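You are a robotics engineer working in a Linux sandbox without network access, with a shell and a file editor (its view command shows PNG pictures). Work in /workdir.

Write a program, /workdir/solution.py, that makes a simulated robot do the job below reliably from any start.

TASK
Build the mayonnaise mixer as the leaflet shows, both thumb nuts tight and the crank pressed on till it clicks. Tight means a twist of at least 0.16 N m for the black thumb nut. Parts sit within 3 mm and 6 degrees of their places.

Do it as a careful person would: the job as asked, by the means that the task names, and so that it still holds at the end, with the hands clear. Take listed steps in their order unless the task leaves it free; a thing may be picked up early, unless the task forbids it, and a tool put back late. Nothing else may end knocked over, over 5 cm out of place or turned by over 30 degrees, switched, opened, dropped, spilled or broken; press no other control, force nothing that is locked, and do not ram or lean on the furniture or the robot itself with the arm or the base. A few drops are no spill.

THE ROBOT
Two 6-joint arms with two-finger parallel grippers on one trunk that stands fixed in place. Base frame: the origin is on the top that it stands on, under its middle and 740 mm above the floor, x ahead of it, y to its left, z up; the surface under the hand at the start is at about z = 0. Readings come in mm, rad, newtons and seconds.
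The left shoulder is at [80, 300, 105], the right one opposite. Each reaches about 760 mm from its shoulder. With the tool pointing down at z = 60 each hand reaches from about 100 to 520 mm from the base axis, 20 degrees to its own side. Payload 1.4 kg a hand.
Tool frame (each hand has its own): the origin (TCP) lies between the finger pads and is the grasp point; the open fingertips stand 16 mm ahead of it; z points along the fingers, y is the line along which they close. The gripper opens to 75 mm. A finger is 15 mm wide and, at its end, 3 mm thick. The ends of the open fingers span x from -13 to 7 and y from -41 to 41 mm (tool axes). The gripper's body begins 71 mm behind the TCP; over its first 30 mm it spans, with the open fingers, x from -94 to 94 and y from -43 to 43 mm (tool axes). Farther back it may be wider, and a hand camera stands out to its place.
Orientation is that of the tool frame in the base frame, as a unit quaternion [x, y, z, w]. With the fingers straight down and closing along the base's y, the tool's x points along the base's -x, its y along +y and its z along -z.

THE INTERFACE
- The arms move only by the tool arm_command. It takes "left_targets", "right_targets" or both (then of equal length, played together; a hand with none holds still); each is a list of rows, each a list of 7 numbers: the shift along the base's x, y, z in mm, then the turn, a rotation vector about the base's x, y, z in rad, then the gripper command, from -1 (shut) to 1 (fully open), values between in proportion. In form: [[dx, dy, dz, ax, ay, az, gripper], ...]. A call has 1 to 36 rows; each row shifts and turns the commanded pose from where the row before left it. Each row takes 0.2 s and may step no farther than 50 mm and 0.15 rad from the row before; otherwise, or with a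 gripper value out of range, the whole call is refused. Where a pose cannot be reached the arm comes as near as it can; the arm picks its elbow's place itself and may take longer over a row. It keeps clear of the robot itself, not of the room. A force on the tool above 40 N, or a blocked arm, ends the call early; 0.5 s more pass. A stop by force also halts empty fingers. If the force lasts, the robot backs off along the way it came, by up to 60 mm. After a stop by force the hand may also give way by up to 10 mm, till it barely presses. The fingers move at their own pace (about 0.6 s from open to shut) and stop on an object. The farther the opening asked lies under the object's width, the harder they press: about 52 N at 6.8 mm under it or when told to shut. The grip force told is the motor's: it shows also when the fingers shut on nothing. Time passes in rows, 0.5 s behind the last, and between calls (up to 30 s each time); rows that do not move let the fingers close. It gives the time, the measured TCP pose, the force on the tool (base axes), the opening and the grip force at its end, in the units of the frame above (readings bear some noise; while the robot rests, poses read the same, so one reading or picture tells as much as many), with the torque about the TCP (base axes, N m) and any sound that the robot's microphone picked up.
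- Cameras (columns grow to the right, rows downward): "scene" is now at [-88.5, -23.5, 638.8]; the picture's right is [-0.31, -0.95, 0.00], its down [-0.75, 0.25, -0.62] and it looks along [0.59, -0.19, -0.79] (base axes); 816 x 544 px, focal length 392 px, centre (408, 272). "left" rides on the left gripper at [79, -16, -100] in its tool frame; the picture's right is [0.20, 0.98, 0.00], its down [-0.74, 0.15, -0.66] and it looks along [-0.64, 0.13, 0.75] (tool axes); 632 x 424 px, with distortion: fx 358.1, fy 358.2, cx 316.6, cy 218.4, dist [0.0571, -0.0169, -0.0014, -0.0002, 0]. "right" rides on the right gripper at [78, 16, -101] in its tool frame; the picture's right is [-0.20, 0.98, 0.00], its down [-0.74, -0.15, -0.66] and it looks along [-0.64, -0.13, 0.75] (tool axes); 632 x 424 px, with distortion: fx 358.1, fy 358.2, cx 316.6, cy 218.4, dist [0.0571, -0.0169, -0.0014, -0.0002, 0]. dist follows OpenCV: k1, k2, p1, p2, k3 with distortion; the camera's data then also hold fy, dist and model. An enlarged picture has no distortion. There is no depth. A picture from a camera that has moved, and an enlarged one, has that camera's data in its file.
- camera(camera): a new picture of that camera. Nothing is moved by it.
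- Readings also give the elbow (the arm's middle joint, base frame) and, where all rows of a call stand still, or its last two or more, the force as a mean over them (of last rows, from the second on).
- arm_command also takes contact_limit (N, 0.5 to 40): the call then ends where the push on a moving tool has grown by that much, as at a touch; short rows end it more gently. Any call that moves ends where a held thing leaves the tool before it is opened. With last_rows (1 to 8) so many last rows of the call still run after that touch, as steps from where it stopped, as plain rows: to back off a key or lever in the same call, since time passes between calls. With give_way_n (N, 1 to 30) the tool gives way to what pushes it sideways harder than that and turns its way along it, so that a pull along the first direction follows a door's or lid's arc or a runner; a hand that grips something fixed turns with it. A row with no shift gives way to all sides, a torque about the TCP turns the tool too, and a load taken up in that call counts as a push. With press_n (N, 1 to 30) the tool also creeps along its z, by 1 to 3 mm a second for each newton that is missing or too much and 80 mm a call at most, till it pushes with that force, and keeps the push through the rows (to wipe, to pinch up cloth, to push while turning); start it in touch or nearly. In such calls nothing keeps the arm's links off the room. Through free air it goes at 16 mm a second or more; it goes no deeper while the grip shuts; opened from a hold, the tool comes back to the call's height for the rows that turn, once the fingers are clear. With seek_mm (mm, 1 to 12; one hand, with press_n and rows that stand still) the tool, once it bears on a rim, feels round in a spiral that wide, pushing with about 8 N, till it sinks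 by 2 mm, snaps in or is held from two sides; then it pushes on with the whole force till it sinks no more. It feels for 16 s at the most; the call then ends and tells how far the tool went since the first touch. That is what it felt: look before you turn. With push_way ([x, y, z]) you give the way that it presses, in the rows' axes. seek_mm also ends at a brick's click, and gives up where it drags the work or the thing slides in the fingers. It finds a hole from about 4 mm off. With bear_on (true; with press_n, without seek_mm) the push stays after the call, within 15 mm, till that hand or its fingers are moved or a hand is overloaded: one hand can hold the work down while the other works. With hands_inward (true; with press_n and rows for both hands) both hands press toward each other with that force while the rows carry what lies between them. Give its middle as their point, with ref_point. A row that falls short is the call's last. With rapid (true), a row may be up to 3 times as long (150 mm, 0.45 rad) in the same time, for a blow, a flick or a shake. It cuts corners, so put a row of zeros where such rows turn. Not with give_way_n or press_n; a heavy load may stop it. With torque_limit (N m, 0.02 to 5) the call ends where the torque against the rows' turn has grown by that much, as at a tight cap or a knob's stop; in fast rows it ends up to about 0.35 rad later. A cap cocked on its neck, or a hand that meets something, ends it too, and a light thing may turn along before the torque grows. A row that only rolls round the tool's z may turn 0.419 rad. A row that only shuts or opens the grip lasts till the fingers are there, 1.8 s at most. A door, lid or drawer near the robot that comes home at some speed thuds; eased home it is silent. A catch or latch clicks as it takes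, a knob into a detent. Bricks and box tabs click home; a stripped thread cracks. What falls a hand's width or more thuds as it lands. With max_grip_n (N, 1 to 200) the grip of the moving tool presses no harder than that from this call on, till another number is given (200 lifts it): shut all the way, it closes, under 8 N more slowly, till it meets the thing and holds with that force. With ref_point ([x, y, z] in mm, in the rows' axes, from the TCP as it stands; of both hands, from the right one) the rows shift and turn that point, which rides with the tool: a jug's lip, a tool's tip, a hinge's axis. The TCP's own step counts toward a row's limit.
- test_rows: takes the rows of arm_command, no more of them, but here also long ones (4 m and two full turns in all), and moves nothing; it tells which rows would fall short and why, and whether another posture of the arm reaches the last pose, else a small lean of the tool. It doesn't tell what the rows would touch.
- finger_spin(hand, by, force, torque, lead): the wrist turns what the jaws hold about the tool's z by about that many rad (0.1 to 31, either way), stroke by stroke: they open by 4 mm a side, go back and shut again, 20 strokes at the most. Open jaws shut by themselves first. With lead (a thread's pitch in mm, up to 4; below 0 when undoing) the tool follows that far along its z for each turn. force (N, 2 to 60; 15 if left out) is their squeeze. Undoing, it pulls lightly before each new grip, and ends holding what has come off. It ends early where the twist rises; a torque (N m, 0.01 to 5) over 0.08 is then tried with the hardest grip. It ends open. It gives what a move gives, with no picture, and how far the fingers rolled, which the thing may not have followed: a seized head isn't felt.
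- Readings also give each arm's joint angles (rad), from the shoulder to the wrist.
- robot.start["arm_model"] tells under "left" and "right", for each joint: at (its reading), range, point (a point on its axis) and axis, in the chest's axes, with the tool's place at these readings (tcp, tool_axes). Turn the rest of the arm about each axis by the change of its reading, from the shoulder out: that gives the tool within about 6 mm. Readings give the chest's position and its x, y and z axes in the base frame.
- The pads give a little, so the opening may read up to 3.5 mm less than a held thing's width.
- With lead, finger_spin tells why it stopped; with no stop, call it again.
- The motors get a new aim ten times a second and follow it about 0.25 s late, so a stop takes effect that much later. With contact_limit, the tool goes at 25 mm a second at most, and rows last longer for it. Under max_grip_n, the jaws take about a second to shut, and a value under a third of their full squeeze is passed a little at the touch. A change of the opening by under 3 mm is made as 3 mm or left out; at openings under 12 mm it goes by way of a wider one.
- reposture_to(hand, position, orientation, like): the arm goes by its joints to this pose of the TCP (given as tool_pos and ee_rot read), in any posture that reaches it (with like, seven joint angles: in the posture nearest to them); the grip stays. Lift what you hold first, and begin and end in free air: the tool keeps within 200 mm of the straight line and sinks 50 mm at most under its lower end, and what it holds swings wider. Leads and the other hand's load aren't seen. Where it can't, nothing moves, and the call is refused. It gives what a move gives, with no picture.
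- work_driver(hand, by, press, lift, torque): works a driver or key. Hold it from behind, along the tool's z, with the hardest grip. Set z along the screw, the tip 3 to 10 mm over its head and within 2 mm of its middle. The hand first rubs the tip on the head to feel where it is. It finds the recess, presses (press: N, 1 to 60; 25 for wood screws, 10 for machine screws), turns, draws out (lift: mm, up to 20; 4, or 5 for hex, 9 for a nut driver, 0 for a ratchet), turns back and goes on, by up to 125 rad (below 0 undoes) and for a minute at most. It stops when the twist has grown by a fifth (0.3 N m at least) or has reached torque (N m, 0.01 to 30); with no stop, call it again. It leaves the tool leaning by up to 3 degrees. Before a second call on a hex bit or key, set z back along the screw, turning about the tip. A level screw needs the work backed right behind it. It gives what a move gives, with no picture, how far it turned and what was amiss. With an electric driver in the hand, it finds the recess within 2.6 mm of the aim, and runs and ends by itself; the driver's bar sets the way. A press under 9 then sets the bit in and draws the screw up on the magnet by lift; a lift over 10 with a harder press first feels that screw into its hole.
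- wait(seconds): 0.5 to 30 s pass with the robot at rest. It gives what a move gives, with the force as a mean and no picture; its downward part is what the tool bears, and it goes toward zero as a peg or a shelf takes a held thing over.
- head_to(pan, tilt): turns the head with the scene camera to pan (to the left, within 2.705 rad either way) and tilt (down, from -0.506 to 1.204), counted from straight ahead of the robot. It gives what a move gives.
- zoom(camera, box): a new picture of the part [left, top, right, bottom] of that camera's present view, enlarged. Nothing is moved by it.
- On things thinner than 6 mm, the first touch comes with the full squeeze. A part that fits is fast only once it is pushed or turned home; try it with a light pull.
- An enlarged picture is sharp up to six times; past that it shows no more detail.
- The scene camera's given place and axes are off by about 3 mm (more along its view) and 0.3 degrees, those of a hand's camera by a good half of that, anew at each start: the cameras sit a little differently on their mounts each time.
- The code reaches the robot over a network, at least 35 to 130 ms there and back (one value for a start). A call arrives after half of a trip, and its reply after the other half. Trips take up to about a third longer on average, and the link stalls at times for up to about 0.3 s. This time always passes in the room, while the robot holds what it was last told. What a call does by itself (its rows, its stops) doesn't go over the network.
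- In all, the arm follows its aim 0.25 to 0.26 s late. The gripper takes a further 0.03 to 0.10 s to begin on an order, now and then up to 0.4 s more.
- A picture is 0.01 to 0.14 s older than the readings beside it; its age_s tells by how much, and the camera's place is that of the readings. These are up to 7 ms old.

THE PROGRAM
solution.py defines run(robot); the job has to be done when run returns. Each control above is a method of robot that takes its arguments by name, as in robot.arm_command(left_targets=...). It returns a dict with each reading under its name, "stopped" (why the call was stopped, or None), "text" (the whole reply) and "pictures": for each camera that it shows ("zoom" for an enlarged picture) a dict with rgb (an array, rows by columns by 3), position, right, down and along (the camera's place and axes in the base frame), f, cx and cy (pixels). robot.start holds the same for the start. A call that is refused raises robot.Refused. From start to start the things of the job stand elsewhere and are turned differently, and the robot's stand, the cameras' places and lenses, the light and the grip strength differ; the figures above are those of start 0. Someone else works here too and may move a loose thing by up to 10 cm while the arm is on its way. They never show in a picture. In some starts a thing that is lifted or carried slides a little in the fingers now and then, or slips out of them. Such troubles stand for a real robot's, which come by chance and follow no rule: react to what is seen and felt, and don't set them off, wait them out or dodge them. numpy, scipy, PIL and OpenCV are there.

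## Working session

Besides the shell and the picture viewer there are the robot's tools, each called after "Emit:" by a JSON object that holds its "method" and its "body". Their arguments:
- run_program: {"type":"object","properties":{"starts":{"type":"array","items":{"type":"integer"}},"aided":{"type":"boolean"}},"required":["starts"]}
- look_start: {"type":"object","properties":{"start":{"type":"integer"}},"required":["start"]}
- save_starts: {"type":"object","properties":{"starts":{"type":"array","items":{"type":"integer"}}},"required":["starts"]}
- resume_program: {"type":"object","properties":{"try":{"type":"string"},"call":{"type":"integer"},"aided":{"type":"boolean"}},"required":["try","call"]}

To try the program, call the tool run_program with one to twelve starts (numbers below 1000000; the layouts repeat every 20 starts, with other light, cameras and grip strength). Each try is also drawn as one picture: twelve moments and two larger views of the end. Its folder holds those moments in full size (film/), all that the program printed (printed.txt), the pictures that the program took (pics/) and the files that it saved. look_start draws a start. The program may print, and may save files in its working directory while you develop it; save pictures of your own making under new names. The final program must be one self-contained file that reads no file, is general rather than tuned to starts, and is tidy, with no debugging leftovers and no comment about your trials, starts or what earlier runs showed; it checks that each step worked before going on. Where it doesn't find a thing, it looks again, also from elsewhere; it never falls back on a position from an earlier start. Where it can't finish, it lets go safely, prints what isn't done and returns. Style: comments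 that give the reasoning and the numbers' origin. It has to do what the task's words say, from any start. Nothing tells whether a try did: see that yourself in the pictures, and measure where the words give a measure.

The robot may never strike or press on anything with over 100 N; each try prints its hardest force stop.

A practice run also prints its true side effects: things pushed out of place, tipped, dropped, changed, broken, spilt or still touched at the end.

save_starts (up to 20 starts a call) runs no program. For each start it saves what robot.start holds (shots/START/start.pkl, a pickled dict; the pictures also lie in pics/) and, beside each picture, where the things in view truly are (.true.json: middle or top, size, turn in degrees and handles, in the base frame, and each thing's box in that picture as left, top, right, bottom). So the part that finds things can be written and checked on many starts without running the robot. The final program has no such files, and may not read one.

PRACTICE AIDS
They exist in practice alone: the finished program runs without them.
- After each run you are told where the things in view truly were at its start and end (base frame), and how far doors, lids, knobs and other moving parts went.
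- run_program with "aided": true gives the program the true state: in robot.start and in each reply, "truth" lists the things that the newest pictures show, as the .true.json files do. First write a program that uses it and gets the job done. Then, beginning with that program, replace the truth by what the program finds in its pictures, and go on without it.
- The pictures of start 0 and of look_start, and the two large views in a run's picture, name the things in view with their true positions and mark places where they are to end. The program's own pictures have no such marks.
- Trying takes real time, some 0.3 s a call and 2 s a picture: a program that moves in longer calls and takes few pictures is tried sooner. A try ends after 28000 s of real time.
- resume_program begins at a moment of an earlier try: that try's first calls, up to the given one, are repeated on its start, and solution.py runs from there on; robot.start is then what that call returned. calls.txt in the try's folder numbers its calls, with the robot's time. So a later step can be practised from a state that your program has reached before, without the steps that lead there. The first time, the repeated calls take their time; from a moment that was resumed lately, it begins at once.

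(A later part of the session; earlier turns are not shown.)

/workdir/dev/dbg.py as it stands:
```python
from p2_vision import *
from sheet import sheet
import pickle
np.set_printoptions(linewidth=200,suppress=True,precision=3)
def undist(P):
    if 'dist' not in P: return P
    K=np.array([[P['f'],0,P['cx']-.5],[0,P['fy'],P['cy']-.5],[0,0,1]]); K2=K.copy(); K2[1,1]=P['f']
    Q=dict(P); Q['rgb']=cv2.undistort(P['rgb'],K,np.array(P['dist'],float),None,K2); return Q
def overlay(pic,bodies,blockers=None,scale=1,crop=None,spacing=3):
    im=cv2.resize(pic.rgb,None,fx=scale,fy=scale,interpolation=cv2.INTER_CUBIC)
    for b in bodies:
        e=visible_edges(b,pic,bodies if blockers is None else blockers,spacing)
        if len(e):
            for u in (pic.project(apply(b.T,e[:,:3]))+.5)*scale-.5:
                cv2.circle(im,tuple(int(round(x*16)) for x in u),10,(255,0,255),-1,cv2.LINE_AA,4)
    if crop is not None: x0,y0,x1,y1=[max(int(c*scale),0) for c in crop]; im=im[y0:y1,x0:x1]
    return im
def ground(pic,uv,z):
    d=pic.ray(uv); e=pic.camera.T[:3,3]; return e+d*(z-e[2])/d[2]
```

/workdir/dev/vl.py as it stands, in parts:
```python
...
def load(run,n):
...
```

```bash
cd /workdir/dev; cat p1_geom.py p2_vision.py
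```

```text
import functools
import itertools

import cv2
import numpy as np
from scipy.linalg import eigvalsh
from scipy.sparse.csgraph import dijkstra
from scipy.spatial.distance import cdist
from scipy.spatial.transform import Rotation


# ------------------------------------------------------------------ poses
# A pose is a 4 x 4 matrix; lengths are mm, angles rad.

X, Y, Z = np.eye(3)
deg = np.radians
norm = np.linalg.norm


def pose(p=(0, 0, 0), R=None):
    T = np.eye(4)
    T[:3, 3] = p
    if R is not None:
        T[:3, :3] = R
    return T


def rot(v):
    return Rotation.from_rotvec(v).as_matrix()


def rotvec(R):
    return Rotation.from_matrix(R[..., :3, :3]).as_rotvec()


def turn(v):
    return pose(R=rot(v))


def inv(T):
    return pose(-T[:3, :3].T @ T[:3, 3], T[:3, :3].T)


def true_up(T):
    """T with its axes made square again, so that rounding errors don't pile up."""
    U, _, Vt = np.linalg.svd(T[:3, :3])
    return pose(T[:3, 3], U @ Vt)


def apply(T, points):
    return np.asarray(points, float) @ T[:3, :3].T + T[:3, 3]


def unit(v):
    return v / (norm(v, axis=-1, keepdims=True) + 1e-12)


def angle(a, b):
    return np.arccos(np.clip(unit(a) @ unit(b), -1, 1))


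def swing(a, b):
    """The shortest turn that takes direction a to b, as a rotation vector."""
    axis = np.cross(a, b)
    if norm(axis) < 1e-9:
        axis = np.cross(a, X if abs(a[0]) < 0.9 else Y)
    return unit(axis) * angle(a, b)


def moved(T, step):
    """T shifted by step[:3] and turned about its own origin by step[3:] (outer axes)."""
    return pose(T[:3, 3] + step[:3], rot(step[3:]) @ T[:3, :3])


def step_to(A, B):
    """The step for which moved(A, step) is B."""
    return np.r_[B[:3, 3] - A[:3, 3], rotvec(B[:3, :3] @ A[:3, :3].T)]


# ------------------------------------------------------------------ shapes

class Shape:
    """A thing's form in its own frame, built of turned pieces, blocks and balls.

    The one description gives the edges to look for in pictures, tells what hides what,
    and gives distances for keeping clear."""

    def __init__(self, pitch=1.5, slack=0.1):
        self.pitch = pitch                      # mm between the points on an edge
        self.slack = slack                      # mm by which the real thing may differ
        self.lines = np.zeros((0, 6))           # point and direction of sharp edges
        self.cones = np.zeros((0, 8))           # x, y, z0, z1, r0, r1, has an outline, bore
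        self.rounds = []                        # wires and rounded edges: the ends of the axis, radius, is a wire
        self.blocks = []                        # each: its planes (normal, offset)
        self.balls = np.zeros((0, 4))           # centre and radius
        self.skin = np.zeros((0, 3))            # points on the surface, its corners among them

    def line(self, a, b):
        a, b = np.array(a, float), np.array(b, float)
        n = int(norm(b - a) / self.pitch + 0.613) or 1
        points = a + np.outer((np.arange(n) + 0.5) / n, b - a)
        self.lines = np.r_[self.lines, np.c_[points, np.tile(unit(b - a), (n, 1))]]
        return self

    def path(self, *points):
            self.line(a, b)
        return self

    def circle(self, r, z, at=(0, 0)):
        a = np.linspace(0, 2 * np.pi, int(2 * np.pi * r / self.pitch + 8.613), endpoint=False)
        c, s = np.cos(a), np.sin(a)
        self.lines = np.r_[self.lines, np.c_[at[0] + r * c, at[1] + r * s, z + 0 * a, -s, c, 0 * a]]
        return self

    def turned(self, profile, at=(0, 0), rims=None, outline=True, bore=0):
        """A solid of revolution through (radius, height) pairs from the bottom up.
        rims: which of these pairs show as sharp circles (all, if left out).
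        With a bore it is a thin or clear wall, which hides nothing."""
        around = np.arange(16) * np.pi / 8
        for (r0, z0), (r1, z1) in zip(profile, profile[1:]):
            if z1 > z0:
                self.cones = np.r_[self.cones, [[*at, z0, z1, r0, r1, outline, bore]]]
                for r, z in np.linspace((r0, z0), (r1, z1), int((z1 - z0) / 25) + 2):
                    a = around[::1 if r > 15 else 2 if r > 5 else 4]
                    self.skin = np.r_[self.skin, np.c_[at[0] + r * np.cos(a), at[1] + r * np.sin(a), z + 0 * a]]
        for i, (r, z) in enumerate(profile):
            if rims is None or i in rims:
                self.circle(r, z, at)
        return self

    def box(self, xs, ys, zs, edges=True):
        corners = np.array(list(itertools.product(xs, ys, zs)), float)
        for i, j in itertools.combinations(range(8), 2):
            if i ^ j in (1, 2, 4):
                self.skin = np.r_[self.skin, np.linspace(*corners[[i, j]], int(norm(corners[i] - corners[j]) / 15) + 2)]
                if edges:
                    self.line(corners[i], corners[j])
        self.blocks.append(np.c_[np.r_[-np.eye(3), np.eye(3)], np.r_[corners[0], -corners[7]]])
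        return self

    def slab(self, x, y, height, r):
        """A plate of half-widths x and y, whose upper edges are rounded by r."""
        corners = np.array([(i * (x - r), j * (y - r), height - r) for i, j in ((1, 1), (1, -1), (-1, -1), (-1, 1))])
        self.rounds += [(a, b, r, False) for a, b in zip(corners, np.roll(corners, -1, 0))]
        return self.box((1 - x, x - 1), (1 - y, y - 1), (0, height - r), False).box(
            (r - x, x - r), (r - y, y - r), (0, height), False)

    def wire(self, r, *points):
        self.rounds += [(a, b, r, True) for a, b in zip(np.array(points), np.array(points[1:]))]
        return self

    def beads(self, balls):
        self.balls = np.r_[self.balls, balls]
        self.skin = np.r_[self.skin, *[balls[:, :3] + balls[:, 3:] * way for way in (-1, 1)]]
        return self

    def edges(self, eye):
        """Sharp edges, and the outlines that the turned pieces have when seen from eye."""
        out = [self.lines]
        for x, y, z0, z1, r0, r1, outline, _ in self.cones:
            k = (r1 - r0) / (z1 - z0)
            cos = (r0 + k * (eye[2] - z0)) / (np.hypot(eye[0] - x, eye[1] - y) + 1e-9)
            n = int((z1 - z0) / self.pitch + 0.213)
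            if outline and n and abs(cos) < 1:
                h = (np.arange(n) + 0.5) / n * (z1 - z0)
                for a in np.arctan2(eye[1] - y, eye[0] - x) + np.arccos(cos) * np.array([1, -1]):
                    along = np.array([k * np.cos(a), k * np.sin(a), 1])
                    foot = [x + r0 * np.cos(a), y + r0 * np.sin(a), z0]
                    out.append(np.c_[foot + np.outer(h, along), np.tile(unit(along), (n, 1))])
        for a, b, r, wire in self.rounds:
            way, n = unit(b - a), int(norm(b - a) / self.pitch)
            across = unit(np.cross(way, eye - a))
            for side in (across, -across):
                # On its near side a plate's rounded edge has no outline; it shades off into its shadow.
                if wire or (side @ np.cross(Z, way) > 0 and side[2] > -0.2):
                    out.append(np.c_[np.linspace(a, b, n) + r * side, np.tile(way, (n, 1))])
        return np.concatenate(out)

    def middle(self):
        return (self.skin.min(0) + self.skin.max(0)) / 2

    def radius(self):
        return norm(self.skin - self.middle, axis=1).max()

    def hides(self, points, eye, grow=-0.25):
        """Which points are hidden from eye. Shrunk a little, a solid leaves its own edges in view."""
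        hidden = np.zeros(len(points), bool)
        middle, radius = self.middle, self.radius
        rays = eye - points
        t = np.clip(((middle - points) * rays).sum(1) / (rays * rays).sum(1), 0, 1)
        near = norm(points + t[:, None] * rays - middle, axis=1) < radius + grow + 1
        p, d = points[near], rays[near]
        hit = np.zeros(len(p), bool)
        x, y, z0, z1, r0, r1 = self.cones[self.cones[:, 7] == 0, :6].T
        if len(x) and len(p):
            px, py, pz = p[:, :1] - x, p[:, 1:2] - y, p[:, 2:]
            dx, dy, dz = d[:, :1], d[:, 1:2], d[:, 2:] + 1e-9
            ta, tb = (z0 - grow / 2 - pz) / dz, (z1 + grow / 2 - pz) / dz
            t0, t1 = np.maximum(np.minimum(ta, tb), 0), np.minimum(np.maximum(ta, tb), 1)
            k = (r1 - r0) / (z1 - z0)
            r, dr = r0 + grow + k * (pz - z0), k * dz
            a, b, c = dx * dx + dy * dy - dr * dr, px * dx + py * dy - r * dr, px * px + py * py - r * r
            inside = [(a * t + 2 * b) * t + c < 0 for t in (t0, t1, np.clip(-b / (a + 1e-12), t0, t1))]
            hit |= ((t1 > t0) & np.any(inside, 0)).any(1)
        for planes in self.blocks if len(p) else []:
            gap, rate = p @ planes[:, :3].T + planes[:, 3] - grow, d @ planes[:, :3].T + 1e-12
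            t = -gap / rate
            hit |= np.where(rate < 0, t, 0).max(1).clip(0) < np.where(rate > 0, t, 1).min(1).clip(None, 1)
        # A camera isn't hidden by its own housing.
        balls = self.balls[norm(self.balls[:, :3] - eye, axis=1) > self.balls[:, 3] + 20]
        if len(balls) and len(p):
            to, way = balls[:, :3] - eye, -unit(d)
            t = (way @ to.T).clip(0, norm(d, axis=1)[:, None])
            hit |= ((to * to).sum(1) - 2 * t * (way @ to.T) + t * t < (balls[:, 3] + grow) ** 2).any(1)
        hidden[near] = hit
        return hidden

    def distance(self, points):
        """How far each point is from the solid; below naught inside it."""
        best = np.full(len(points), 1e9)
        x, y, z0, z1, r0, r1, _, bore = self.cones.T
        if len(x):
            z, r = points[:, 2:], np.hypot(points[:, :1] - x, points[:, 1:2] - y)
            k = (r1 - r0) / (z1 - z0)
            side = (r - r0 - k * (np.clip(z, z0, z1) - z0)) / np.hypot(1, k)
            side = np.where(bore > 0, np.maximum(side, bore - r), side)
            end = np.maximum(z0 - z, z - z1)
            best = np.where((side > 0) & (end > 0), np.hypot(side, end), np.maximum(side, end)).min(1)
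        for planes in self.blocks:
            gaps = points @ planes[:, :3].T + planes[:, 3]
            best = np.minimum(best, norm(gaps.clip(0), axis=1) + gaps.max(1).clip(None, 0))
        if len(self.balls):
            best = np.minimum(best, (cdist(points, self.balls[:, :3]) - self.balls[:, 3]).min(1))
        return best


class Body:
    """A frame, with or without a shape, that stands in the room or rides on a parent."""

    def __init__(self, name, shape=None, T=None, parent=None, grow=-0.25):
        self.name, self.shape, self.parent, self.grow = name, shape, parent, grow
        self.local = np.eye(4) if T is None else T

    @property
    def T(self):
        return self.local if self.parent is None else self.parent.T @ self.local

    @T.setter
    def T(self, T):
        self.local = true_up(T if self.parent is None else inv(self.parent.T) @ T)

    def attach(self, parent):
        T = self.T
        self.parent = parent
        self.T = T

    def rides_on(self, other):
        return self is other or (self.parent is not None and self.parent.rides_on(other))
from p1_geom import *  #DEV


# ------------------------------------------------------------------ pictures

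WAYS = 8            # edge directions told apart in a search


def camera_pose(data):
    return true_up(pose(data["position"], np.c_[data["right"], data["down"], data["along"]]))


class Picture:
    """A picture without distortion; camera is the Body whose pose it was taken from."""

    def __init__(self, data, camera):
        self.rgb, self.camera = data["rgb"], camera
        # Pixel centres lie at whole numbers here, half a pixel from the camera's count.
        self.f, self.centre = data["f"], np.array([data["cx"], data["cy"]]) - 0.5
        self.size = np.array(self.rgb.shape[1::-1])
        if "dist" in data:
            # A 5 % longer lens keeps the straightened picture free of empty borders.
            lens, straight = (np.array([[fx, 0, self.centre[0]], [0, fy, self.centre[1]], [0, 0, 1]])
                              for fx, fy in ((self.f, data["fy"]), (1.05 * self.f,) * 2))
            grid = cv2.initUndistortRectifyMap(lens, np.array(data["dist"], float), None, straight,
                                               self.rgb.shape[1::-1], cv2.CV_32FC1)
            self.rgb = cv2.remap(self.rgb, *grid, cv2.INTER_CUBIC, borderMode=cv2.BORDER_REPLICATE)
            self.f *= 1.05
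        # On a log scale an edge counts the same in the light and in the shade.
        self.log = cv2.GaussianBlur(np.log(self.rgb.astype(np.float32) + 25), (0, 0), 0.8)
        self.maps = {}

    def project(self, points):
        p = apply(inv(self.camera.T), points)
        return self.centre + self.f * p[..., :2] / np.maximum(p[..., 2:], 1)

    def ray(self, pixel):
        return self.camera.T[:3, :3] @ np.r_[(np.asarray(pixel) - self.centre) / self.f, 1]

    def shows(self, points, border=3):
        uv = self.project(points)
        return ((uv > border) & (uv < self.size - 1 - border)).all(-1) & \
               (apply(inv(self.camera.T), points)[..., 2] > 20)

    def pixel(self, point):
        """The width of a pixel at that point, in mm."""
        return apply(inv(self.camera.T), point)[..., 2] / self.f

    def normals(self, points, directions):
        along = unit(self.project(points + 0.05 * directions) - self.project(points))
        return np.c_[-along[:, 1], along[:, 0]]

    def sample(self, image, uv):
        flat = uv.reshape(len(uv), -1, 2).astype(np.float32)
        out = cv2.remap(image, flat, None, cv2.INTER_LINEAR, borderMode=cv2.BORDER_REPLICATE)
        return out.reshape(uv.shape[:-1] + image.shape[2:])

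    def crossings(self, uv, normals, reach, keep=5):
        """The strongest edges that cross each normal within reach: offsets (px) and strengths (0..1)."""
        offsets = np.arange(-reach - 2, reach + 3)
        along = np.c_[normals[:, 1], -normals[:, 0]]
        grid = uv[:, None, None] + offsets[:, None, None] * normals[:, None, None] \
            + np.array([-1.5, 0, 1.5])[:, None] * along[:, None, None]
        strip = self.sample(self.log, grid)
        across = norm((strip[:, 2:] - strip[:, :-2]).mean(2), axis=-1) / 2
        askew = norm(strip[:, 1:-1, 2] - strip[:, 1:-1, 0], axis=-1) / 3
        before, here, after = across[:, :-2], across[:, 1:-1], across[:, 2:]
        peak = (here > before) & (here >= after)
        shift = 0.5 * (before - after) / np.minimum(before - 2 * here + after, -1e-9)
        # Grain gives slopes of about 0.01 a pixel; an edge that runs askew is another edge.
        strength = peak * here ** 2 / (here ** 2 + 0.03 ** 2 + (2.5 * askew[:, 1:-1]) ** 2)
        best = np.argsort(-strength, axis=1)[:, :keep]
        return (np.take_along_axis(offsets[2:-2] + shift.clip(-1, 1), best, 1),
                np.take_along_axis(strength, best, 1))

    def edge_maps(self, shrink):
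        """For each direction, how much an edge runs that way nearby. Clutter, which has edges of
        all directions, comes out as naught."""
        if shrink not in self.maps:
            small = cv2.resize(self.log, None, fx=1 / shrink, fy=1 / shrink, interpolation=cv2.INTER_AREA)
            gx, gy = (cv2.Scharr(small, -1, i, 1 - i) / 32 for i in (1, 0))
            xx, yy, xy = (gx * gx).sum(2), (gy * gy).sum(2), (gx * gy).sum(2)
            way = np.arctan2(2 * xy, xx - yy) / 2
            strength = (xx + yy) / (xx + yy + 0.04 ** 2)
            maps = np.array([cv2.GaussianBlur(cv2.dilate(strength * np.cos(way - k * np.pi / WAYS) ** 10,
                                                         np.ones((2, 2))), (0, 0), 0.7) for k in range(WAYS)])
            self.maps[shrink] = maps - maps.mean(0)
        return self.maps[shrink]


def hidden(points, eye, blockers):
    out = np.zeros(len(points), bool)
    for other in blockers:
        back = inv(other.T)
        out[~out] = other.shape.hides(apply(back, points[~out]), apply(back, eye), other.grow)
    return out


def visible_edges(body, picture, blockers, spacing=3.0, border=3):
    """The points of the body's edges that this picture can show, some spacing pixels apart
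    (in the body's frame), and their directions."""
    T, eye = body.T, picture.camera.T[:3, 3]
    edges = body.shape.edges(apply(inv(T), eye))
    points, directions = apply(T, edges[:, :3]), edges[:, 3:] @ T[:3, :3].T
    seen_length = norm(np.cross(directions, unit(points - eye)), axis=1)
    share = np.minimum(body.shape.pitch * seen_length / np.maximum(picture.pixel(points), 1e-3) / spacing, 1)
    keep = picture.shows(points, border) & (np.diff(np.floor(np.cumsum(share)), prepend=0) > 0)
    keep[keep] = ~hidden(points[keep], eye, [body] + [b for b in blockers if b is not body])
    return edges[keep]


class Match:
    """The edges found round one body's edges in one picture."""

    def __init__(self, body, picture, blockers, reach):
        self.body, self.picture = body, picture
        self.edges = visible_edges(body, picture, blockers)
        if len(self.edges):
            points = apply(body.T, self.edges[:, :3])
            self.uv = picture.project(points)
            self.normals = picture.normals(points, self.edges[:, 3:] @ body.T[:3, :3].T)
            self.offsets, self.strengths = picture.crossings(self.uv, self.normals, reach)

    def misses(self, blur):
        """The points, how far (px) the likely edge lies from each, and how sure that is."""
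        points = apply(self.body.T, self.edges[:, :3])
        miss = self.offsets - ((self.picture.project(points) - self.uv) * self.normals).sum(1)[:, None]
        weight = self.strengths * np.exp(-0.5 * (miss / blur) ** 2)
        total = weight.sum(1)
        return points, (weight * miss).sum(1) / (total + 1e-9), total / (total + 0.15)

    def gradient(self, points):
        """How far the points cross their normals in the picture for each mm of shift in the room."""
        C = self.picture.camera.T
        p = apply(inv(C), points)
        g = np.c_[self.normals, -(self.normals * p[:, :2]).sum(1) / p[:, 2]] * (self.picture.f / p[:, 2:])
        return g @ C[:3, :3].T


def loose(shift, tilt, z=None, yaw=None):
    """A covariance for a pose: mm and degrees; z and yaw, about the room's upright, may differ."""
    return np.diag(np.r_[shift, shift, shift if z is None else z,
                         deg([tilt, tilt, tilt if yaw is None else yaw])] ** 2 + 1e-10)


def fit(pictures, bodies, free, blockers, reach=8, expected=None):
    """Move the free frames till the bodies' edges lie on those in the pictures.

    free maps each frame to the covariance of its pose about the expected one (by default, where
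    it is now). reach is how many pixels off the edges may be at first; each round halves it.
    Returns for each body, and for each picture, how surely each of its edge points was found."""
    frames = list(free)
    expected = {f: (expected or {}).get(f, f.local) for f in frames}
    prior = [np.linalg.inv(free[f]) for f in frames]
    blur = reach / 2
    while True:
        matches = [Match(b, p, blockers, int(2.5 * blur + 1.5)) for p in pictures for b in bodies]
        matches = [m for m in matches if len(m.edges)]
        for width in (blur, blur * 0.85, blur * 0.7, blur * 0.6):
            H, g = np.zeros((6 * len(frames),) * 2), np.zeros(6 * len(frames))
            for i, f in enumerate(frames):
                at = slice(6 * i, 6 * i + 6)
                H[at, at] = prior[i]
                g[at] = prior[i] @ step_to(f.T, expected[f] if f.parent is None else f.parent.T @ expected[f])
            for m in matches:
                points, miss, sure = m.misses(width)
                slope = m.gradient(points)
                J = np.hstack([np.c_[slope, np.cross(points - f.T[:3, 3], slope)]
                               * (m.body.rides_on(f) - m.picture.camera.rides_on(f)) for f in frames])
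                # Neighbouring points err alike, so each counts as if it were 1.5 px unsure, or more;
                # and however many there are, they can't place a thing better than its form is known.
                slack = m.body.shape.slack / m.picture.pixel(points)
                weighted = J.T * (sure / (max(1.5, 1.5 * width) ** 2 + slack ** 2 * len(points) / 2))
                H += weighted @ J
                g += weighted @ miss
            step = np.linalg.solve(H, g)
            changes = [inv(f.T) @ moved(f.T, step[6 * i:6 * i + 6]) for i, f in enumerate(frames)]
            for f, change in zip(frames, changes):
                f.local = true_up(f.local @ change)
        if blur < 1.3:
            break
        blur = max(blur / 2, 1.2)
    return {b: [m.misses(0.8)[2] for m in matches if m.body is b] for b in bodies}


def slide(maps, uv, layers, reach):
    """The mean of maps[layer] at the points uv, for every shift of up to reach pixels.
    The layers count about alike, however many points each has."""
    total = np.zeros((len(maps),) + (2 * reach + 1,) * 2, np.float32)
    height, width = maps.shape[1:]
    for (u, v), k in zip(np.round(uv).astype(int) - reach, layers):
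        u0, v0, u1, v1 = max(u, 0), max(v, 0), min(u + 2 * reach + 1, width), min(v + 2 * reach + 1, height)
        if u1 > u0 and v1 > v0:
            total[k, v0 - v:v1 - v, u0 - u:u1 - u] += maps[k, v0:v1, u0:u1]
    counts = np.bincount(layers, minlength=len(maps))
    weights = 1 / (counts + 0.5 * counts.mean())
    return np.tensordot(weights, total, 1) / (weights @ counts)


def way_of(normals):
    return np.round(np.arctan2(normals[:, 1], normals[:, 0]) * WAYS / np.pi).astype(int) % WAYS


def aim_camera(picture, frame, bodies, blockers, doubt, tries=4):
    """Poses of the frame that carries the camera, drawn from the covariance doubt, at which the
    bodies' edges lie best on the picture's; the best first."""
    start, camera, rng = frame.T, inv(frame.T) @ picture.camera.T, np.random.default_rng(0)
    edges = [(b.T, visible_edges(b, picture, blockers, 6)) for b in bodies]
    points = np.concatenate([apply(T, e[:, :3]) for T, e in edges])
    directions = np.concatenate([e[:, 3:] @ T[:3, :3].T for T, e in edges])
    if len(points) < 20:
        return []
    every, shrink = len(points) // 250 + 1, 3
    points, layers = points[::every], way_of(picture.normals(points, directions))[::every]
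    maps = np.pad(picture.edge_maps(shrink), ((0, 0), (20, 20), (20, 20)))
    counts = np.bincount(layers)
    weights = 1 / (counts + 0.5 * counts.mean())[layers]

    def aimed(T, reach):
        """Each drawn pose is also turned about the camera, which only slides the picture."""
        C = T @ camera
        p = apply(inv(C), points)
        uv = (picture.centre + picture.f * p[:, :2] / np.maximum(p[:, 2:], 1) + 0.5) // shrink + 20
        u, v = uv.clip(10, np.array(maps.shape[:0:-1]) - 11).astype(int).T[:, :, None, None]
        shifts = np.arange(-reach, reach + 1)
        score = np.tensordot(weights, maps[layers[:, None, None], v + shifts[:, None], u + shifts], 1)
        v, u = shifts[list(np.unravel_index(score.argmax(), score.shape))] * shrink / picture.f
        return score.max(), C @ turn([v, -u, 0]) @ inv(camera)

    found, centres = [], [start]
    for spread, count, reach in ((1.2, 500, 8), (0.4, 40, 3), (0.15, 30, 2)):
        found += [aimed(moved(T, step), reach) for T in centres
                  for step in spread * rng.multivariate_normal(np.zeros(6), doubt, count)]
        centres = []
        for _, T in sorted(found, key=lambda item: -item[0]):
            if len(centres) < 8 and all(norm(step_to(T, other) * [1, 1, 1, 200, 200, 200]) > 8 for other in centres):
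                centres.append(T)
    return centres[:tries]
```

```bash
cd /workdir/dev; cat p3_kin.py; cat run_dev.py devlog.py; cat /tmp/mock.py; ls ../runs/029*
```

```text
from p2_vision import *  #DEV


# ------------------------------------------------------------------ an arm's geometry
# Lengths from robot.start["arm_model"], turned back to the posture with all links square.

SHOULDERS = {"left": np.array([60.0, 300.0, 105.0]), "right": np.array([60.0, -300.0, 105.0])}
SHOULDER_OUT, UPPER_ARM, FOREARM, FOREARM_UP, WRIST = 20.0, 264.0, 245.0, 60.0, 74.0
TCP_IN_WRIST = np.array([44.0, 0.0, 166.3])     # tool axes: the fingers stand off the roll axis
LOWEST = np.array([-2.583, -1.536, 0.035, -1.536, 0.035, -2.059])
HIGHEST = np.array([3.019, 2.059, 3.054, 1.536, 3.107, 2.059])
TOOL_IN_ROLL = np.c_[-Z, Y, X]


def about(axis, angles):
    """The turn about that axis, for one angle or an array of them."""
    K, a = np.cross(np.eye(3), axis), np.asarray(angles)[..., None, None]
    return np.eye(3) + np.sin(a) * K + (1 - np.cos(a)) * (K @ K)


def links(q, base):
    """Frames of the upper arm, the forearm, the wrist and the tool, for one or many postures."""
    q = np.asarray(q, float)
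    q1, q2, q3, q4, q5, q6 = np.moveaxis(q, -1, 0)
    waist = about(Z, q1)
    upper, fore, wrist = (waist @ about(Y, a) for a in (q2, q2 + q3 - np.pi / 2, q2 + q3 + q4 - np.pi / 2))
    tool = wrist @ about(Z, np.pi / 2 - q5) @ about(X, q6) @ TOOL_IN_ROLL
    shoulder = base + waist @ (SHOULDER_OUT * X)
    elbow = shoulder + upper @ (UPPER_ARM * Z)
    centre = elbow + fore @ [FOREARM, 0, FOREARM_UP] + wrist @ (WRIST * X)
    T = np.zeros((4,) + q.shape[:-1] + (4, 4))
    T[..., :3, :3] = upper, fore, wrist, tool
    T[..., :3, 3] = shoulder, elbow, centre, centre + tool @ TCP_IN_WRIST
    T[..., 3, 3] = 1
    return T


def inverse(T, base):
    """The posture (elbow up) for one or many tool poses; NaN where the arm is too short."""
    R = T[..., :3, :3]
    centre = T[..., :3, 3] - R @ TCP_IN_WRIST - base
    q1 = np.arctan2(centre[..., 1], centre[..., 0])
    M = about(Z, -q1) @ R @ TOOL_IN_ROLL.T
    pitch = np.arctan2(-M[..., 2, 0], M[..., 0, 0])
    q5 = np.pi / 2 - np.arcsin(M[..., 1, 0].clip(-1, 1))
    q6 = np.arctan2(-M[..., 1, 2], M[..., 1, 1])
    out = np.hypot(centre[..., 0], centre[..., 1]) - SHOULDER_OUT - WRIST * np.cos(pitch)
    up = centre[..., 2] + WRIST * np.sin(pitch)
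    fore, span = np.hypot(FOREARM, FOREARM_UP), np.hypot(out, up)
    cos = (span ** 2 - UPPER_ARM ** 2 - fore ** 2) / (2 * UPPER_ARM * fore)
    bend = np.arccos(np.where(abs(cos) < 1, cos, np.nan))
    q2 = np.arctan2(out, up) - np.arctan2(fore * np.sin(bend), UPPER_ARM + fore * np.cos(bend))
    q3 = bend + np.arctan2(FOREARM_UP, FOREARM)
    return np.stack([q1, q2, q3, pitch - q2 - q3 + np.pi / 2, q5, q6], -1)


def jacobian(q):
    """The tool's step (mm, rad) for each joint's rad."""
    T, *others = links(q + 1e-5 * np.eye(7, 6, -1), np.zeros(3))[3]
    return np.array([step_to(T, other) for other in others]).T / 1e-5


def room_in_joints(q):
    """How far the tightest joint is from its end; below naught where there is no such posture."""
    return np.nan_to_num(np.minimum(q - LOWEST, HIGHEST - q).min(-1), nan=-1)


# ------------------------------------------------------------------ an arm's bulk
# Measured in the scene camera's pictures of the arm; tool axes unless told otherwise.

TIP = 16.0                                      # the fingertips stand this far ahead of the TCP
# Along a finger, from its tip back: z, the x of its slanted edge, and its thickness.
FINGER = np.array([(TIP, -6, 2.8), (-12, -30, 7), (-38, -53, 18), (-56, -95, 26), (-80, -95, 26)])
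FINGER_EDGE = 6.3                               # the x of its straight edge, which faces the camera


def finger_balls():
    """Balls that fill the finger on the +y side, with its pad at y = 0."""
    balls = []
    for z in (14.6, 11.5, 8, 4, -1, -7, -14, -23, -34, -48, -66):
        back, thick = (np.interp(-z, -FINGER[:, 0], FINGER[:, k]) for k in (1, 2))
        r = thick / 2
        balls += [(x, r, z, r) for x in np.linspace(back + r, FINGER_EDGE - r, 4 if z > 10 else 5)]
    return np.array(balls)


def finger_outline(side):
    """The outline of a finger as its hand's camera sees it."""
    points = [(6.6, 25.8, -56.4), (6.8, 7.1, -11.5), (6.1, 2.8, 15.8), (6.1, 0, 15.8), (-5.9, 0, 15.8),
              (-30, 0.75, -12.3), (-53, 2.4, -38.3)]
    shape = Shape(slack=0.05).path(*np.array(points) * [1, side, 1])
    shape.skin = np.array(points)
    return shape


FINGER_BALLS = finger_balls()
# All but the fingers are given 4 mm more than they measure, since nothing aims them.
BALLS_ON_LINKS = (
    np.array([(0, 0, z, 48) for z in (90, 150, 210, 264)], float),
    np.array([(30, 0, 55, 55)] + [(x, 0, 60, 42) for x in (85, 135, 185)], float),
    np.array([(-74, 0, 0, 48), (-35, 0, 25, 42), (0, 0, 38, 42), (0, 0, 0, 38)], float),
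    np.array([(x, y, -80, 21) for x in (-82, -56, -30, -5) for y in (-28, 0, 28)]
             + [(-44, 0, -108, 36), (-44, 0, -138, 36), (-84, 0, -108, 24)], float))


def hand_balls(opening, camera):
    """The gripper's balls at that opening, with the camera on its stalk."""
    finger = FINGER_BALLS + [0, opening / 2, 0, 0]
    housing = camera[:3, 3] - 19 * camera[:3, 2]
    stalk = np.c_[np.linspace((0, 0, -120), housing, 7)[:-1], np.full(6, 11)]
    return np.r_[finger, finger * [1, -1, 1, 1], BALLS_ON_LINKS[3], stalk, [[*housing, 25]]]
import sys; sys.path.insert(0,'/workdir/dev')
from p9_job import *
import devlog, pickle, traceback, re, time
np.set_printoptions(linewidth=200,suppress=True,precision=3)
def run(robot):
    robot=devlog.Counting(robot); out=sys.stdout; sys.stdout=open('log.txt','w',buffering=1)
    try:
        if robot.start['time_s']>0: job=devlog.restore(robot); import ex2; ex2.go(job)
        else: job=Job(robot); job.get_ready()
        job.build()
        checkpoint(job,'end')
        job.withdraw()
        print('LEFT',[p.name for p in job.parts if not p.done],'cpu',round(time.process_time()))
    except Exception: traceback.print_exc(file=sys.stdout)
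    sys.stdout=out
    for l in open('log.txt'):
        if re.match(r'[a-zA-Z ]+: |LEFT|Traceback|\w+Error',l): print(l[:130].rstrip())
    devlog.save(); pickle.dump(robot.truth,open('truth.pkl','wb'))
"""development only: logs"""
import pickle, os, time, numpy as np, cv2
ON=[True]; N=[0]; T0=time.time(); CALLS=[]
def trace(arm,rows,aim,options):
    r=arm.reply; s=arm.side
    CALLS.append(dict(t=r['time_s'],n=len(rows),aim=np.array(aim),read=arm.read.copy(),lags=arm.lags.copy(),F=r[s+'_ft_force'],M=r[s+'_torque'],opening=arm.opening,T=arm.tool.T,text=r['text'][:0],stopped=r['stopped']))
    extra=[l for l in r['text'].splitlines() if any(w in l.lower() for w in('sound','click','thud','crack','hear'))]
    if abs(aim-arm.read).max()>.07 and len(rows)<36: print('   SHORT',(aim-arm.read).round(3),[l for l in r['text'].splitlines() if not l.startswith(('left_','right_','chest','head','time_s'))])
    if extra: print('   SOUND',extra)
def record(tag,pictures,bodies,blockers):
    if not ON[0]: return
    from dbg import overlay
    os.makedirs('looks',exist_ok=True); N[0]+=1
    data=dict(tag=tag,pictures=[dict(jpg=cv2.imencode('.jpg',p.rgb,[cv2.IMWRITE_JPEG_QUALITY,97])[1],f=p.f,centre=p.centre,T=p.camera.T,cam=p.camera.name) for p in pictures],
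              bodies={b.name:b.T for b in bodies},arm=[(b.T,b.shape.balls) for b in blockers if b.name.endswith(' arm')])
    pickle.dump(data,open('looks/%03d_%s.pkl'%(N[0],tag.replace(' ','_')),'wb'))
    return N[0]
def save(): pickle.dump(CALLS,open('calls.pkl','wb'))
class Counting:
    """wraps the robot: counts calls, for resume_program"""
    def __init__(s,robot): s._r=robot; s.start=robot.start; s.Refused=robot.Refused; s.n=0; s.last=robot.start; s.truth={}
    def __getattr__(s,name):
        f=getattr(s._r,name)
        def call(**k):
            s.n+=1; r=f(**k); s.last=r if 'time_s' in r else s.last
            for t in r.get('truth') or []: s.truth.setdefault(s.n,[]).append(t)
            return r
        return call
def _shared(robot):
    from p4_parts import KINDS
    d={'robot':robot}
    for k,v in KINDS.items(): d['kind '+k]=v; d['shape '+k]=v.shape
    return d
def checkpoint(job,name):
    robot=job.robot; ids={id(v):k for k,v in _shared(robot).items()}
    class P(pickle.Pickler):
        def persistent_id(s,o): return ids.get(id(o))
    job.arm.take(robot.wait(seconds=0.5))
    for a in (job.arm,job.watcher): a.reply={k:v for k,v in dict(a.reply).items() if k!='pictures'}
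    os.makedirs('/workdir/states',exist_ok=True)
    key=state_key(robot.last)
    with open('/workdir/states/%s.pkl'%key,'wb') as f: P(f).dump((job,robot.n))
    print('== %s  call %d  t %.0f  real %.0f'%(name,robot.n,robot.last['time_s'],time.time()-T0),flush=True)
def state_key(r): return '%.1f_%.0f'%(r['time_s'],1000*r['left_joint angles'][1])
def restore(robot):
    import glob
    sh=_shared(robot)
    class U(pickle.Unpickler):
        def persistent_load(s,k): return sh[k]
    t=robot.start['time_s']; fs=glob.glob('/workdir/states/*.pkl')
    def cost(f):
        a,b=os.path.basename(f)[:-4].split('_'); return abs(float(a)-t)+abs(float(b)-1000*robot.start['left_joint angles'][1])
    f=min(fs,key=cost); print('restoring',f,cost(f))
    job,robot.n=U(open(f,'rb')).load(); print('joint mismatch',(job.arm.read-np.delete(robot.start['right_joint angles'],2)).round(3))
    for a in (job.arm,job.watcher):
        if hasattr(a,'fixes'):
            from p5_arm import links,SHOULDERS,deg
            read,T=a.read,a.tool.T; a.error,a.unsure=np.zeros(9),np.diag(np.r_[deg([1,1,1,4,4,4]),20,20,20]**2)
            for q,o in a.fixes: a.read=q; a.tool.T=links(q+o,SHOULDERS[a.side])[3]; a.learn_offset()
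            a.read=read; a.tool.T=T; a.learn_offset(); del a.fixes; print(a.error)
    from p4_parts import parts_in_order
    for p,new in zip(job.parts,parts_in_order(job.stand)): p.seat=new.seat; p.__dict__.update({k:v for k,v in new.__dict__.items() if k not in p.__dict__})
    job.arm.__dict__.setdefault("grip",job.arm.opening); job.arm.__dict__.setdefault("clicked",False)
    job.arm.take(robot.start); return job
"""kinematic mock: mock.py 'range(20)' seed [v]"""
import sys,io,contextlib,traceback; sys.path.insert(0,'/tmp')
from tplan import *
import p9_job, p5_arm, p7_bench
from p9_job import *
p9_job.checkpoint=lambda *a:None; p5_arm.trace=lambda *a:None
np.set_printoptions(linewidth=200,suppress=True,precision=2)
class Fake:
    class Refused(Exception): pass
    def __init__(s,start): s.start=start; s.r={k:v for k,v in start.items() if k!='pictures'}; s.t=0; s.n=0; s.worst={}; s.width=0
    def arm_command(s,right_targets,**o):
        job=s.job; arm=job.arm; s.n+=1; qs=[]
        for row in right_targets:
            assert norm(row[:3])<=50 and norm(row[3:6])<=.15 and -1<=row[6]<=1,row
            s.cmd=moved(s.cmd,np.array(row[:6])); q=inverse(s.cmd,SHOULDERS['right']); assert np.isfinite(q).all(); qs.append(q)
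        s.t+=.2*len(right_targets)+.6
        op=(row[6]+1)*37.5
        if op<1: op=s.width-.7
        if o.get('push'): pass
        skip=[job.current] if job.current else []
        g=np.array(gaps(job,arm,np.array(qs)+arm.offset,max(op,arm.opening),skip))[:2].min(1)
        where=[f.name for f in traceback.extract_stack() if f.filename.endswith('p9_job.py')][2:4]
        if g.min()<-.5 and 'lower' not in where: key=(job.current.name if job.current else '',*where); s.worst[key]=np.minimum(s.worst.get(key,99),g).round(1)
        r=dict(s.r); r['right_joint angles']=np.insert(q,2,0); r['right_opening']=op; r['stopped']=None; r['time_s']=s.t; r['right_ft_force']=[0,0,0]
        down=job.current and job.current.height<.1 and op<30
        r['right_torque']=[0,0,.4 if down else 0]
        if 'torque_limit' in o and down: r['stopped']='torque'
        return r
    def reposture_to(s,**k): return s.arm_command([[0,0,0,0,0,0,2*s.job.arm.asked/75-1]])
class MJob(Job):
    current=None
    def look(s,subjects=(),point=None,guess=None):
        s.seen={b:1 for b in s.things()}; s.robot.pics+=1+2*(point is not None); rng=s.rng
        s.arm.offset=s.off0+deg(rng.normal(0,[.1,.1,.1,.4,.3,.3])); s.arm.place_tool()
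        for p in subjects:
            if p is s.arm.held and not getattr(p,'shook',0): p.T=moved(p.T,np.r_[rng.normal(0,.7,3),deg(rng.normal(0,1,3))]); p.shook=1
            if guess and p in guess: p.T=guess[p]
    def take(s,part,grasp,width): s.robot.width=width; part.shook=0; s.moves+=1; super().take(part,grasp,width)
    def set_down(s,part,stop):
        super().set_down(part,stop); part.T=moved(part.T,np.r_[s.rng.normal(0,2,2),0,0,0,deg(s.rng.normal(0,3))])
    def press_home(s,c): s.arm.clicked=True; s.arm.follow(s.arm.line(up(-c.height)@s.arm.tool.T))
    def see_let_go(s,p): p.T=s.over_seat(p,6*(p.kind is KINDS['nut']))[0]@turn(-X*0); p.T=p.place@up(p.height)@turn(Z*rotvec(inv(p.place)@p.T)[2]); s.robot.pics+=3
    def take_stock(s,w): s.travel(PARK)
    def build_in(s,p):
        s.current=p; s.moves=0; t=time.time()
        try: super().build_in(p)
        except Upset as e: s.log.append(f'!{p.name}: {e} ({[f.name for f in traceback.extract_tb(e.__traceback__)][2:5]})'); raise
        if s.moves>1: s.log.append(f'{p.name} x{s.moves}')
        if time.time()-t>20: s.log.append(f'[{p.name} {time.time()-t:.0f}s]')
def go(s,seed,v=False,off=None):
    w=world(s); r=Fake(w.robot.start); job=MJob(r); r.job=job; r.pics=0; job.rng=rng=np.random.default_rng(seed*100+s); job.log=[]
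    for a,b in ((job.board,w.board),(job.stand,w.stand),(job.leaflet,w.leaflet)): a.T=b.T
    job.fixtures=[job.stand,job.foot,job.board,job.rack,job.leaflet,job.rests,job.room]
    for a,b in zip(job.parts,w.parts):
        a.T,a.known=b.T,b.known
    for p in job.parts:
        if not p.known: p.T=pose((500,-560,12)); p.known=True
    job.off0=job.arm.offset=deg(rng.uniform(-1,1,6)*[.7,.7,.7,5,5,5]) if off is None else deg(np.array(off))
    job.arm.lags[:]=0; job.arm.place_tool(); r.cmd=links(job.arm.read,SHOULDERS['right'])[3]
    job.watcher.read=WATCH; job.watcher.opening=3; job.watcher.place_tool()
    t=time.time()
    with contextlib.redirect_stdout(sys.stdout if v else io.StringIO()):
        try: job.travel(PARK); job.build(); job.withdraw()
        except Exception: job.log.append(traceback.format_exc())
    print(s,np.degrees(job.off0[3:]).round(1),'OK' if all(p.done for p in job.parts) else 'FAILED',f'sim {r.t:.0f} calls {r.n} pics {r.pics} cpu {time.time()-t:.0f}','; '.join(job.log),{k:list(map(float,g)) for k,g in r.worst.items()},flush=True)
if __name__=='__main__':
    for s in eval(sys.argv[1]): go(s,int(sys.argv[2]),'v' in sys.argv[3:],eval(sys.argv[3]) if sys.argv[3:] and sys.argv[3]!='v' else None)
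../runs/029_start104:
calls.pkl
calls.txt
film
film.png
log.txt
looks
pics
printed.txt
solution.py
truth.pkl

../runs/029_start105:
calls.pkl
calls.txt
film
film.png
log.txt
looks
pics
printed.txt
solution.py
truth.pkl

../runs/029_start106:
calls.pkl
calls.txt
film
film.png
log.txt
looks
pics
printed.txt
solution.py
truth.pkl

../runs/029_start107:
calls.pkl
calls.txt
film
film.png
log.txt
looks
pics
printed.txt
solution.py
truth.pkl

../runs/029_start109:
calls.pkl
calls.txt
film
film.png
log.txt
looks
pics
printed.txt
solution.py
truth.pkl

../runs/029_start111:
calls.pkl
calls.txt
film
film.png
log.txt
looks
pics
printed.txt
solution.py
truth.pkl
```

```bash
cd /workdir; grep -n "== funnel" -A75 runs/029_start104/log.txt | cut -c1-210 | head -130
```

```text
870:== funnel  call 859  t 1469  real 2217
871-   grasp [-5.  3. 76.] [ 0.43 -0.25 -0.87] q [-0.53  0.54  1.33  0.75  1.57 -0.01]
872-    look 105 sure 1.22 hand [ 0.6  2.1 -1.9] offset [ 0.2 -0.5  0.6 -0.5  0.7  3.5] {'funnel': 1.17, 'stand': -1.0}
873-      part [ 0.1 -0.1  0. ] [ 0.1 -0.1 -0. ] at [ 474.5 -549.1   48.4]
874-      bring [-2.5 -3.1 -0.9] [-0.7  0.1 -0.4]
875-      bring [-0.2 -0.8 -0.2] [-0.2 -0.3  0. ]
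876-      trim [-0.2 -0.8 -0.2] [-0.2 -0.3  0. ]
877-      bring [  9.8  -6.5 -20.1] [-0.2 -0.3  0. ]
878-      bring [ 1.9 -0.7 -1.3] [ 0.  -0.2  0.2]
879-      trim [ 1.9 -0.7 -1.3] [ 0.  -0.2  0.2]
880-    look 106 sure 1.22 hand [ 0.7  1.  -0.5] offset [ 0.2 -0.5  0.7 -0.6  0.4  3.6] {'funnel': 1.18, 'stand': -1.0}
881-      part [-0.1  0.1 -0. ] [0. 0. 0.] at [ 474.4 -549.    48.4]
882-      bring [ 1.1 -1.6 -0.9] [-0.2 -0.   0.1]
883-      trim [ 1.1 -1.6 -0.9] [-0.2 -0.   0.1]
884-      bring [ 10.7  -7.  -19.9] [-0.2 -0.   0.1]
885-      bring [-1.8  1.7 -4.2] [0.5 0.9 0. ]
886-      bring [ 0.2  0.5 -3.4] [0.2 0.4 0. ]
887-      bring [ 0.3  0.5 -1.1] [0.1 0.2 0. ]
888-      trim [ 0.3  0.5 -1.1] [0.1 0.2 0. ]
889-   opening 46.8 48 55.2
890-funnel: the right arm was stopped: stopped in row 14 (right hand): the held thing left the tool; the commanded pose is now the measured one
891:== funnel  call 870  t 1488  real 2236
892-      aim_here [0.001 0.    0.    0.    0.    0.   ] None
893-   funnel 0.94 [ 672. -582.   16.] 72 True
894-funnel: the funnel can't be taken as it lies
895:== funnel  call 888  t 1532  real 2296
896-      aim_here [ 0.002  0.002  0.     0.    -0.004 -0.002] None
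897-funnel: the funnel can't be taken as it lies
898:== funnel  call 905  t 1559  real 2338
899-      aim_here [ 0.     0.     0.     0.001 -0.004  0.   ] None
900-funnel: the funnel can't be taken as it lies
901:== funnel  call 922  t 1586  real 2383
902-      aim_here [0.    0.002 0.    0.002 0.    0.   ] None
903-funnel: the funnel can't be taken as it lies
904:== funnel  call 939  t 1613  real 2424
905-      aim_here [0.    0.002 0.    0.    0.    0.   ] None
906-funnel: the funnel can't be taken as it lies
907-== end  call 956  t 1641  real 2464
908-      aim_here [0. 0. 0. 0. 0. 0.] None
909-LEFT ['funnel', 'drip pin'] cpu 281
```

```bash
cd /workdir; sed -n 862,872p runs/029_start104/calls.txt | cut -c1-400; python - <<'E'
import pickle,numpy as np
np.set_printoptions(linewidth=200,suppress=True,precision=2)
C=pickle.load(open('runs/029_start104/calls.pkl','rb'))
for c in C:
    if 1478<c['t']<1492: print(c['t'],c['n'],c['T'][:3,3],c['opening'],c['F'],c['stopped'])
E
grep -c "left the tool" runs/0*/log.txt | grep -v ":0"; ls runs/029_start104/looks | tail -12; ls runs/029_start104/film
```

```text
862 1476.0 s arm_command
863 1477.8 s arm_command
864 1477.8 s camera
865 1479.7 s arm_command
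866 1480.9 s arm_command
867 1482.0 s arm_command
868 1483.5 s arm_command
869 1487.2 s arm_command
870 1488.2 s wait
871 1489.0 s reposture_to
872 1489.7 s arm_command
1479.7 6 [ 471.35 -547.98   91.65] 57.5 [-3.2, 1.7, -1.7] None
1480.9 3 [ 469.39 -546.81   90.8 ] 57.5 [-4.2, 2.6, -1.8] None
1482.0 3 [ 469.32 -546.77   88.46] 57.5 [-3.7, 2.5, -0.9] None
1483.5 1 [ 469.34 -546.78   88.53] 46.8 [-2.7, 2.7, -0.1] None
1487.2 15 [ 470.77 -546.6   139.74] 0.0 [-0.1, 0.2, -0.6] stopped in row 14 (right hand): the held thing left the tool; the commanded pose is now the measured one
1489.7 1 [ 471.51 -545.33  139.74] 0.0 [-0.8, 0.7, -0.8] None
1490.7 1 [ 471.12 -545.85  140.24] 9.9 [-1.9, 1.2, -0.4] None
runs/029_start104/log.txt:1
100_crank_large_gear.pkl
101_crank_large_gear.pkl
102_crank_large_gear.pkl
103_crank_large_gear.pkl
104_crank_large_gear.pkl
105_funnel.pkl
106_funnel.pkl
107_stock.pkl
108_stock.pkl
109_stock.pkl
110_stock.pkl
111_stock.pkl
00_0s.png
01_78s.png
02_114s.png
03_187s.png
04_260s.png
05_397s.png
06_562s.png
07_823s.png
08_962s.png
09_1192s.png
10_1397s.png
11_1645s.png
```

View /workdir/runs/029_start104/film/11_1645s.png

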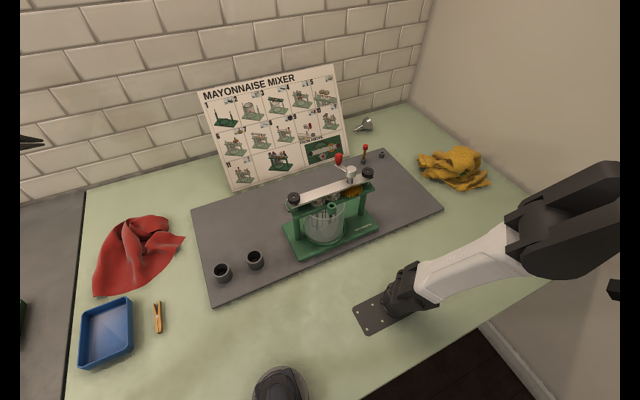

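```bash
cd /workdir; cat runs/029_start104/printed.txt | tail -20; cat /tmp/tplan.py; grep -n "==" runs/029_start104/log.txt | head -60
```

```text
right small gear: the right small gear isn't where it was
right thumb nut: the right thumb nut isn't where it was
funnel: the right arm was stopped: stopped in row 14 (right hand): the held thing left the tool; the commanded pose is now the mea
funnel: the funnel can't be taken as it lies
funnel: the funnel can't be taken as it lies
funnel: the funnel can't be taken as it lies
funnel: the funnel can't be taken as it lies
funnel: the funnel can't be taken as it lies
LEFT ['funnel', 'drip pin'] cpu 281
import sys; sys.path.insert(0,'/workdir/dev')
from dbg import *
from p8_plan import *
import time,json,glob
class R: pass
NAMES={'mixer jar':'jar','wire beater':'beater','oil funnel':'funnel','drip pin':'pin','gear strap':'strap','black thumb nut':'nut','mixer bridge':'bridge','small gear':'small gear','large gear':'large gear','mixer crank':'crank'}
def world(s):
    r=R(); r.start=pickle.load(open(f'shots/{s}/start.pkl','rb')); b=Bench(r); dx=-50*(s==9)
    b.board.T=pose((385+dx,-255,0)); b.stand.T=pose((305+dx,-255,12),rot(-Z*np.pi/2)); b.leaflet.T=pose((562+dx,-255,4),rot(Y*.509))
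    b.fixtures=[b.stand,b.foot,b.board,b.rack,b.leaflet,b.rests,b.room]
    T={}
    for f in glob.glob(f'shots/{s}/pics/*.true.json'):
        for t in json.load(open(f))['things']:
            if t['name'] in NAMES: T[(t['name'],tuple(t['centre']))]=t
    for t in T.values():
        k=KINDS[NAMES[t['name']]]; p=[p for p in b.parts if p.kind is k and not p.known][0]; c=np.array(t['centre'])
        Rr=rot(Z*deg(t['yaw']))@rot(X*deg(t['tilt']))
        if p.name=='crank': Rr=rot(Z*deg(t['yaw']))@rot(X*deg(89))
        if k.leans and t['tilt']>3: Rr=rot(Z*(-np.pi/2 if c[1]>-590 else 0))@rot(X*deg(t['tilt']))
        if k is KINDS['beater'] and t['tilt']>3: Rr=rot(Z*deg(137))@rot(X*deg(88))
        lev=0 if (k.leans and t['tilt']>3) else (12 if t['tilt']>3 else t['foot_top_z'][0])
        p.T=resting(p.shape,Rr,c,lev); p.known=True
    b.watcher.read=np.array([.3,.3,1,1,1.57,0]); b.watcher.place_tool()
    return b
def seats(p): return p.goals()
def desc(T): z=T[:3,2]; return f"az{np.degrees(np.arctan2(z[1],z[0])):.0f} tilt{np.degrees(angle(z,-Z)):.0f}"
if __name__=='__main__':
  for s in eval(sys.argv[1]):
    b=world(s); out=[]; t0=time.time()
    for p in b.parts:
        t=time.time(); r=choose_grasp(b,p,seats(p),p.kind.guides[0]+6) if p.known else None
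        if len(sys.argv)>2: print(p.name,None if r is None else (round(r[0],2),r[2],'part',desc(r[1]),'pick',desc(p.T@r[1]),'place',desc(r[3]@r[1]),b.arm.inverse(r[3]@r[1]).round(2)),round(time.time()-t,1))
        out.append('--'+p.name if r is None else f'{r[0]:.1f}')
        p.T=p.bearer.T@p.seat; p.known=True
    print(s,' '.join(out),round(time.time()-t0))
21:== jar  call 21  t 50  real 83
49:== jar carried  call 41  t 81  real 111
95:== bridge  call 85  t 125  real 183
120:== bridge carried  call 101  t 153  real 212
152:== left beater  call 135  t 193  real 266
175:== left beater carried  call 150  t 217  real 295
228:== right beater  call 199  t 285  real 386
250:== right beater carried  call 213  t 306  real 417
303:== left small gear  call 261  t 368  real 497
328:== left small gear carried  call 277  t 395  real 523
350:== right small gear  call 298  t 420  real 558
357:== right small gear  call 301  t 427  real 564
383:== right small gear carried  call 330  t 467  real 614
399:== large gear  call 346  t 484  real 649
421:== large gear carried  call 359  t 508  real 688
442:== strap  call 378  t 533  real 733
467:== strap carried  call 393  t 560  real 768
550:== left thumb nut  call 462  t 646  real 916
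576:== left thumb nut carried  call 478  t 676  real 946
640:== right thumb nut  call 598  t 975  real 1421
646:== right thumb nut  call 601  t 984  real 1431
671:== right thumb nut carried  call 630  t 1022  real 1494
753:== crank  call 770  t 1342  real 2065
795:== crank again  call 802  t 1390  real 2108
823:== crank carried  call 821  t 1425  real 2144
870:== funnel  call 859  t 1469  real 2217
891:== funnel  call 870  t 1488  real 2236
895:== funnel  call 888  t 1532  real 2296
898:== funnel  call 905  t 1559  real 2338
901:== funnel  call 922  t 1586  real 2383
904:== funnel  call 939  t 1613  real 2424
907:== end  call 956  t 1641  real 2464
```

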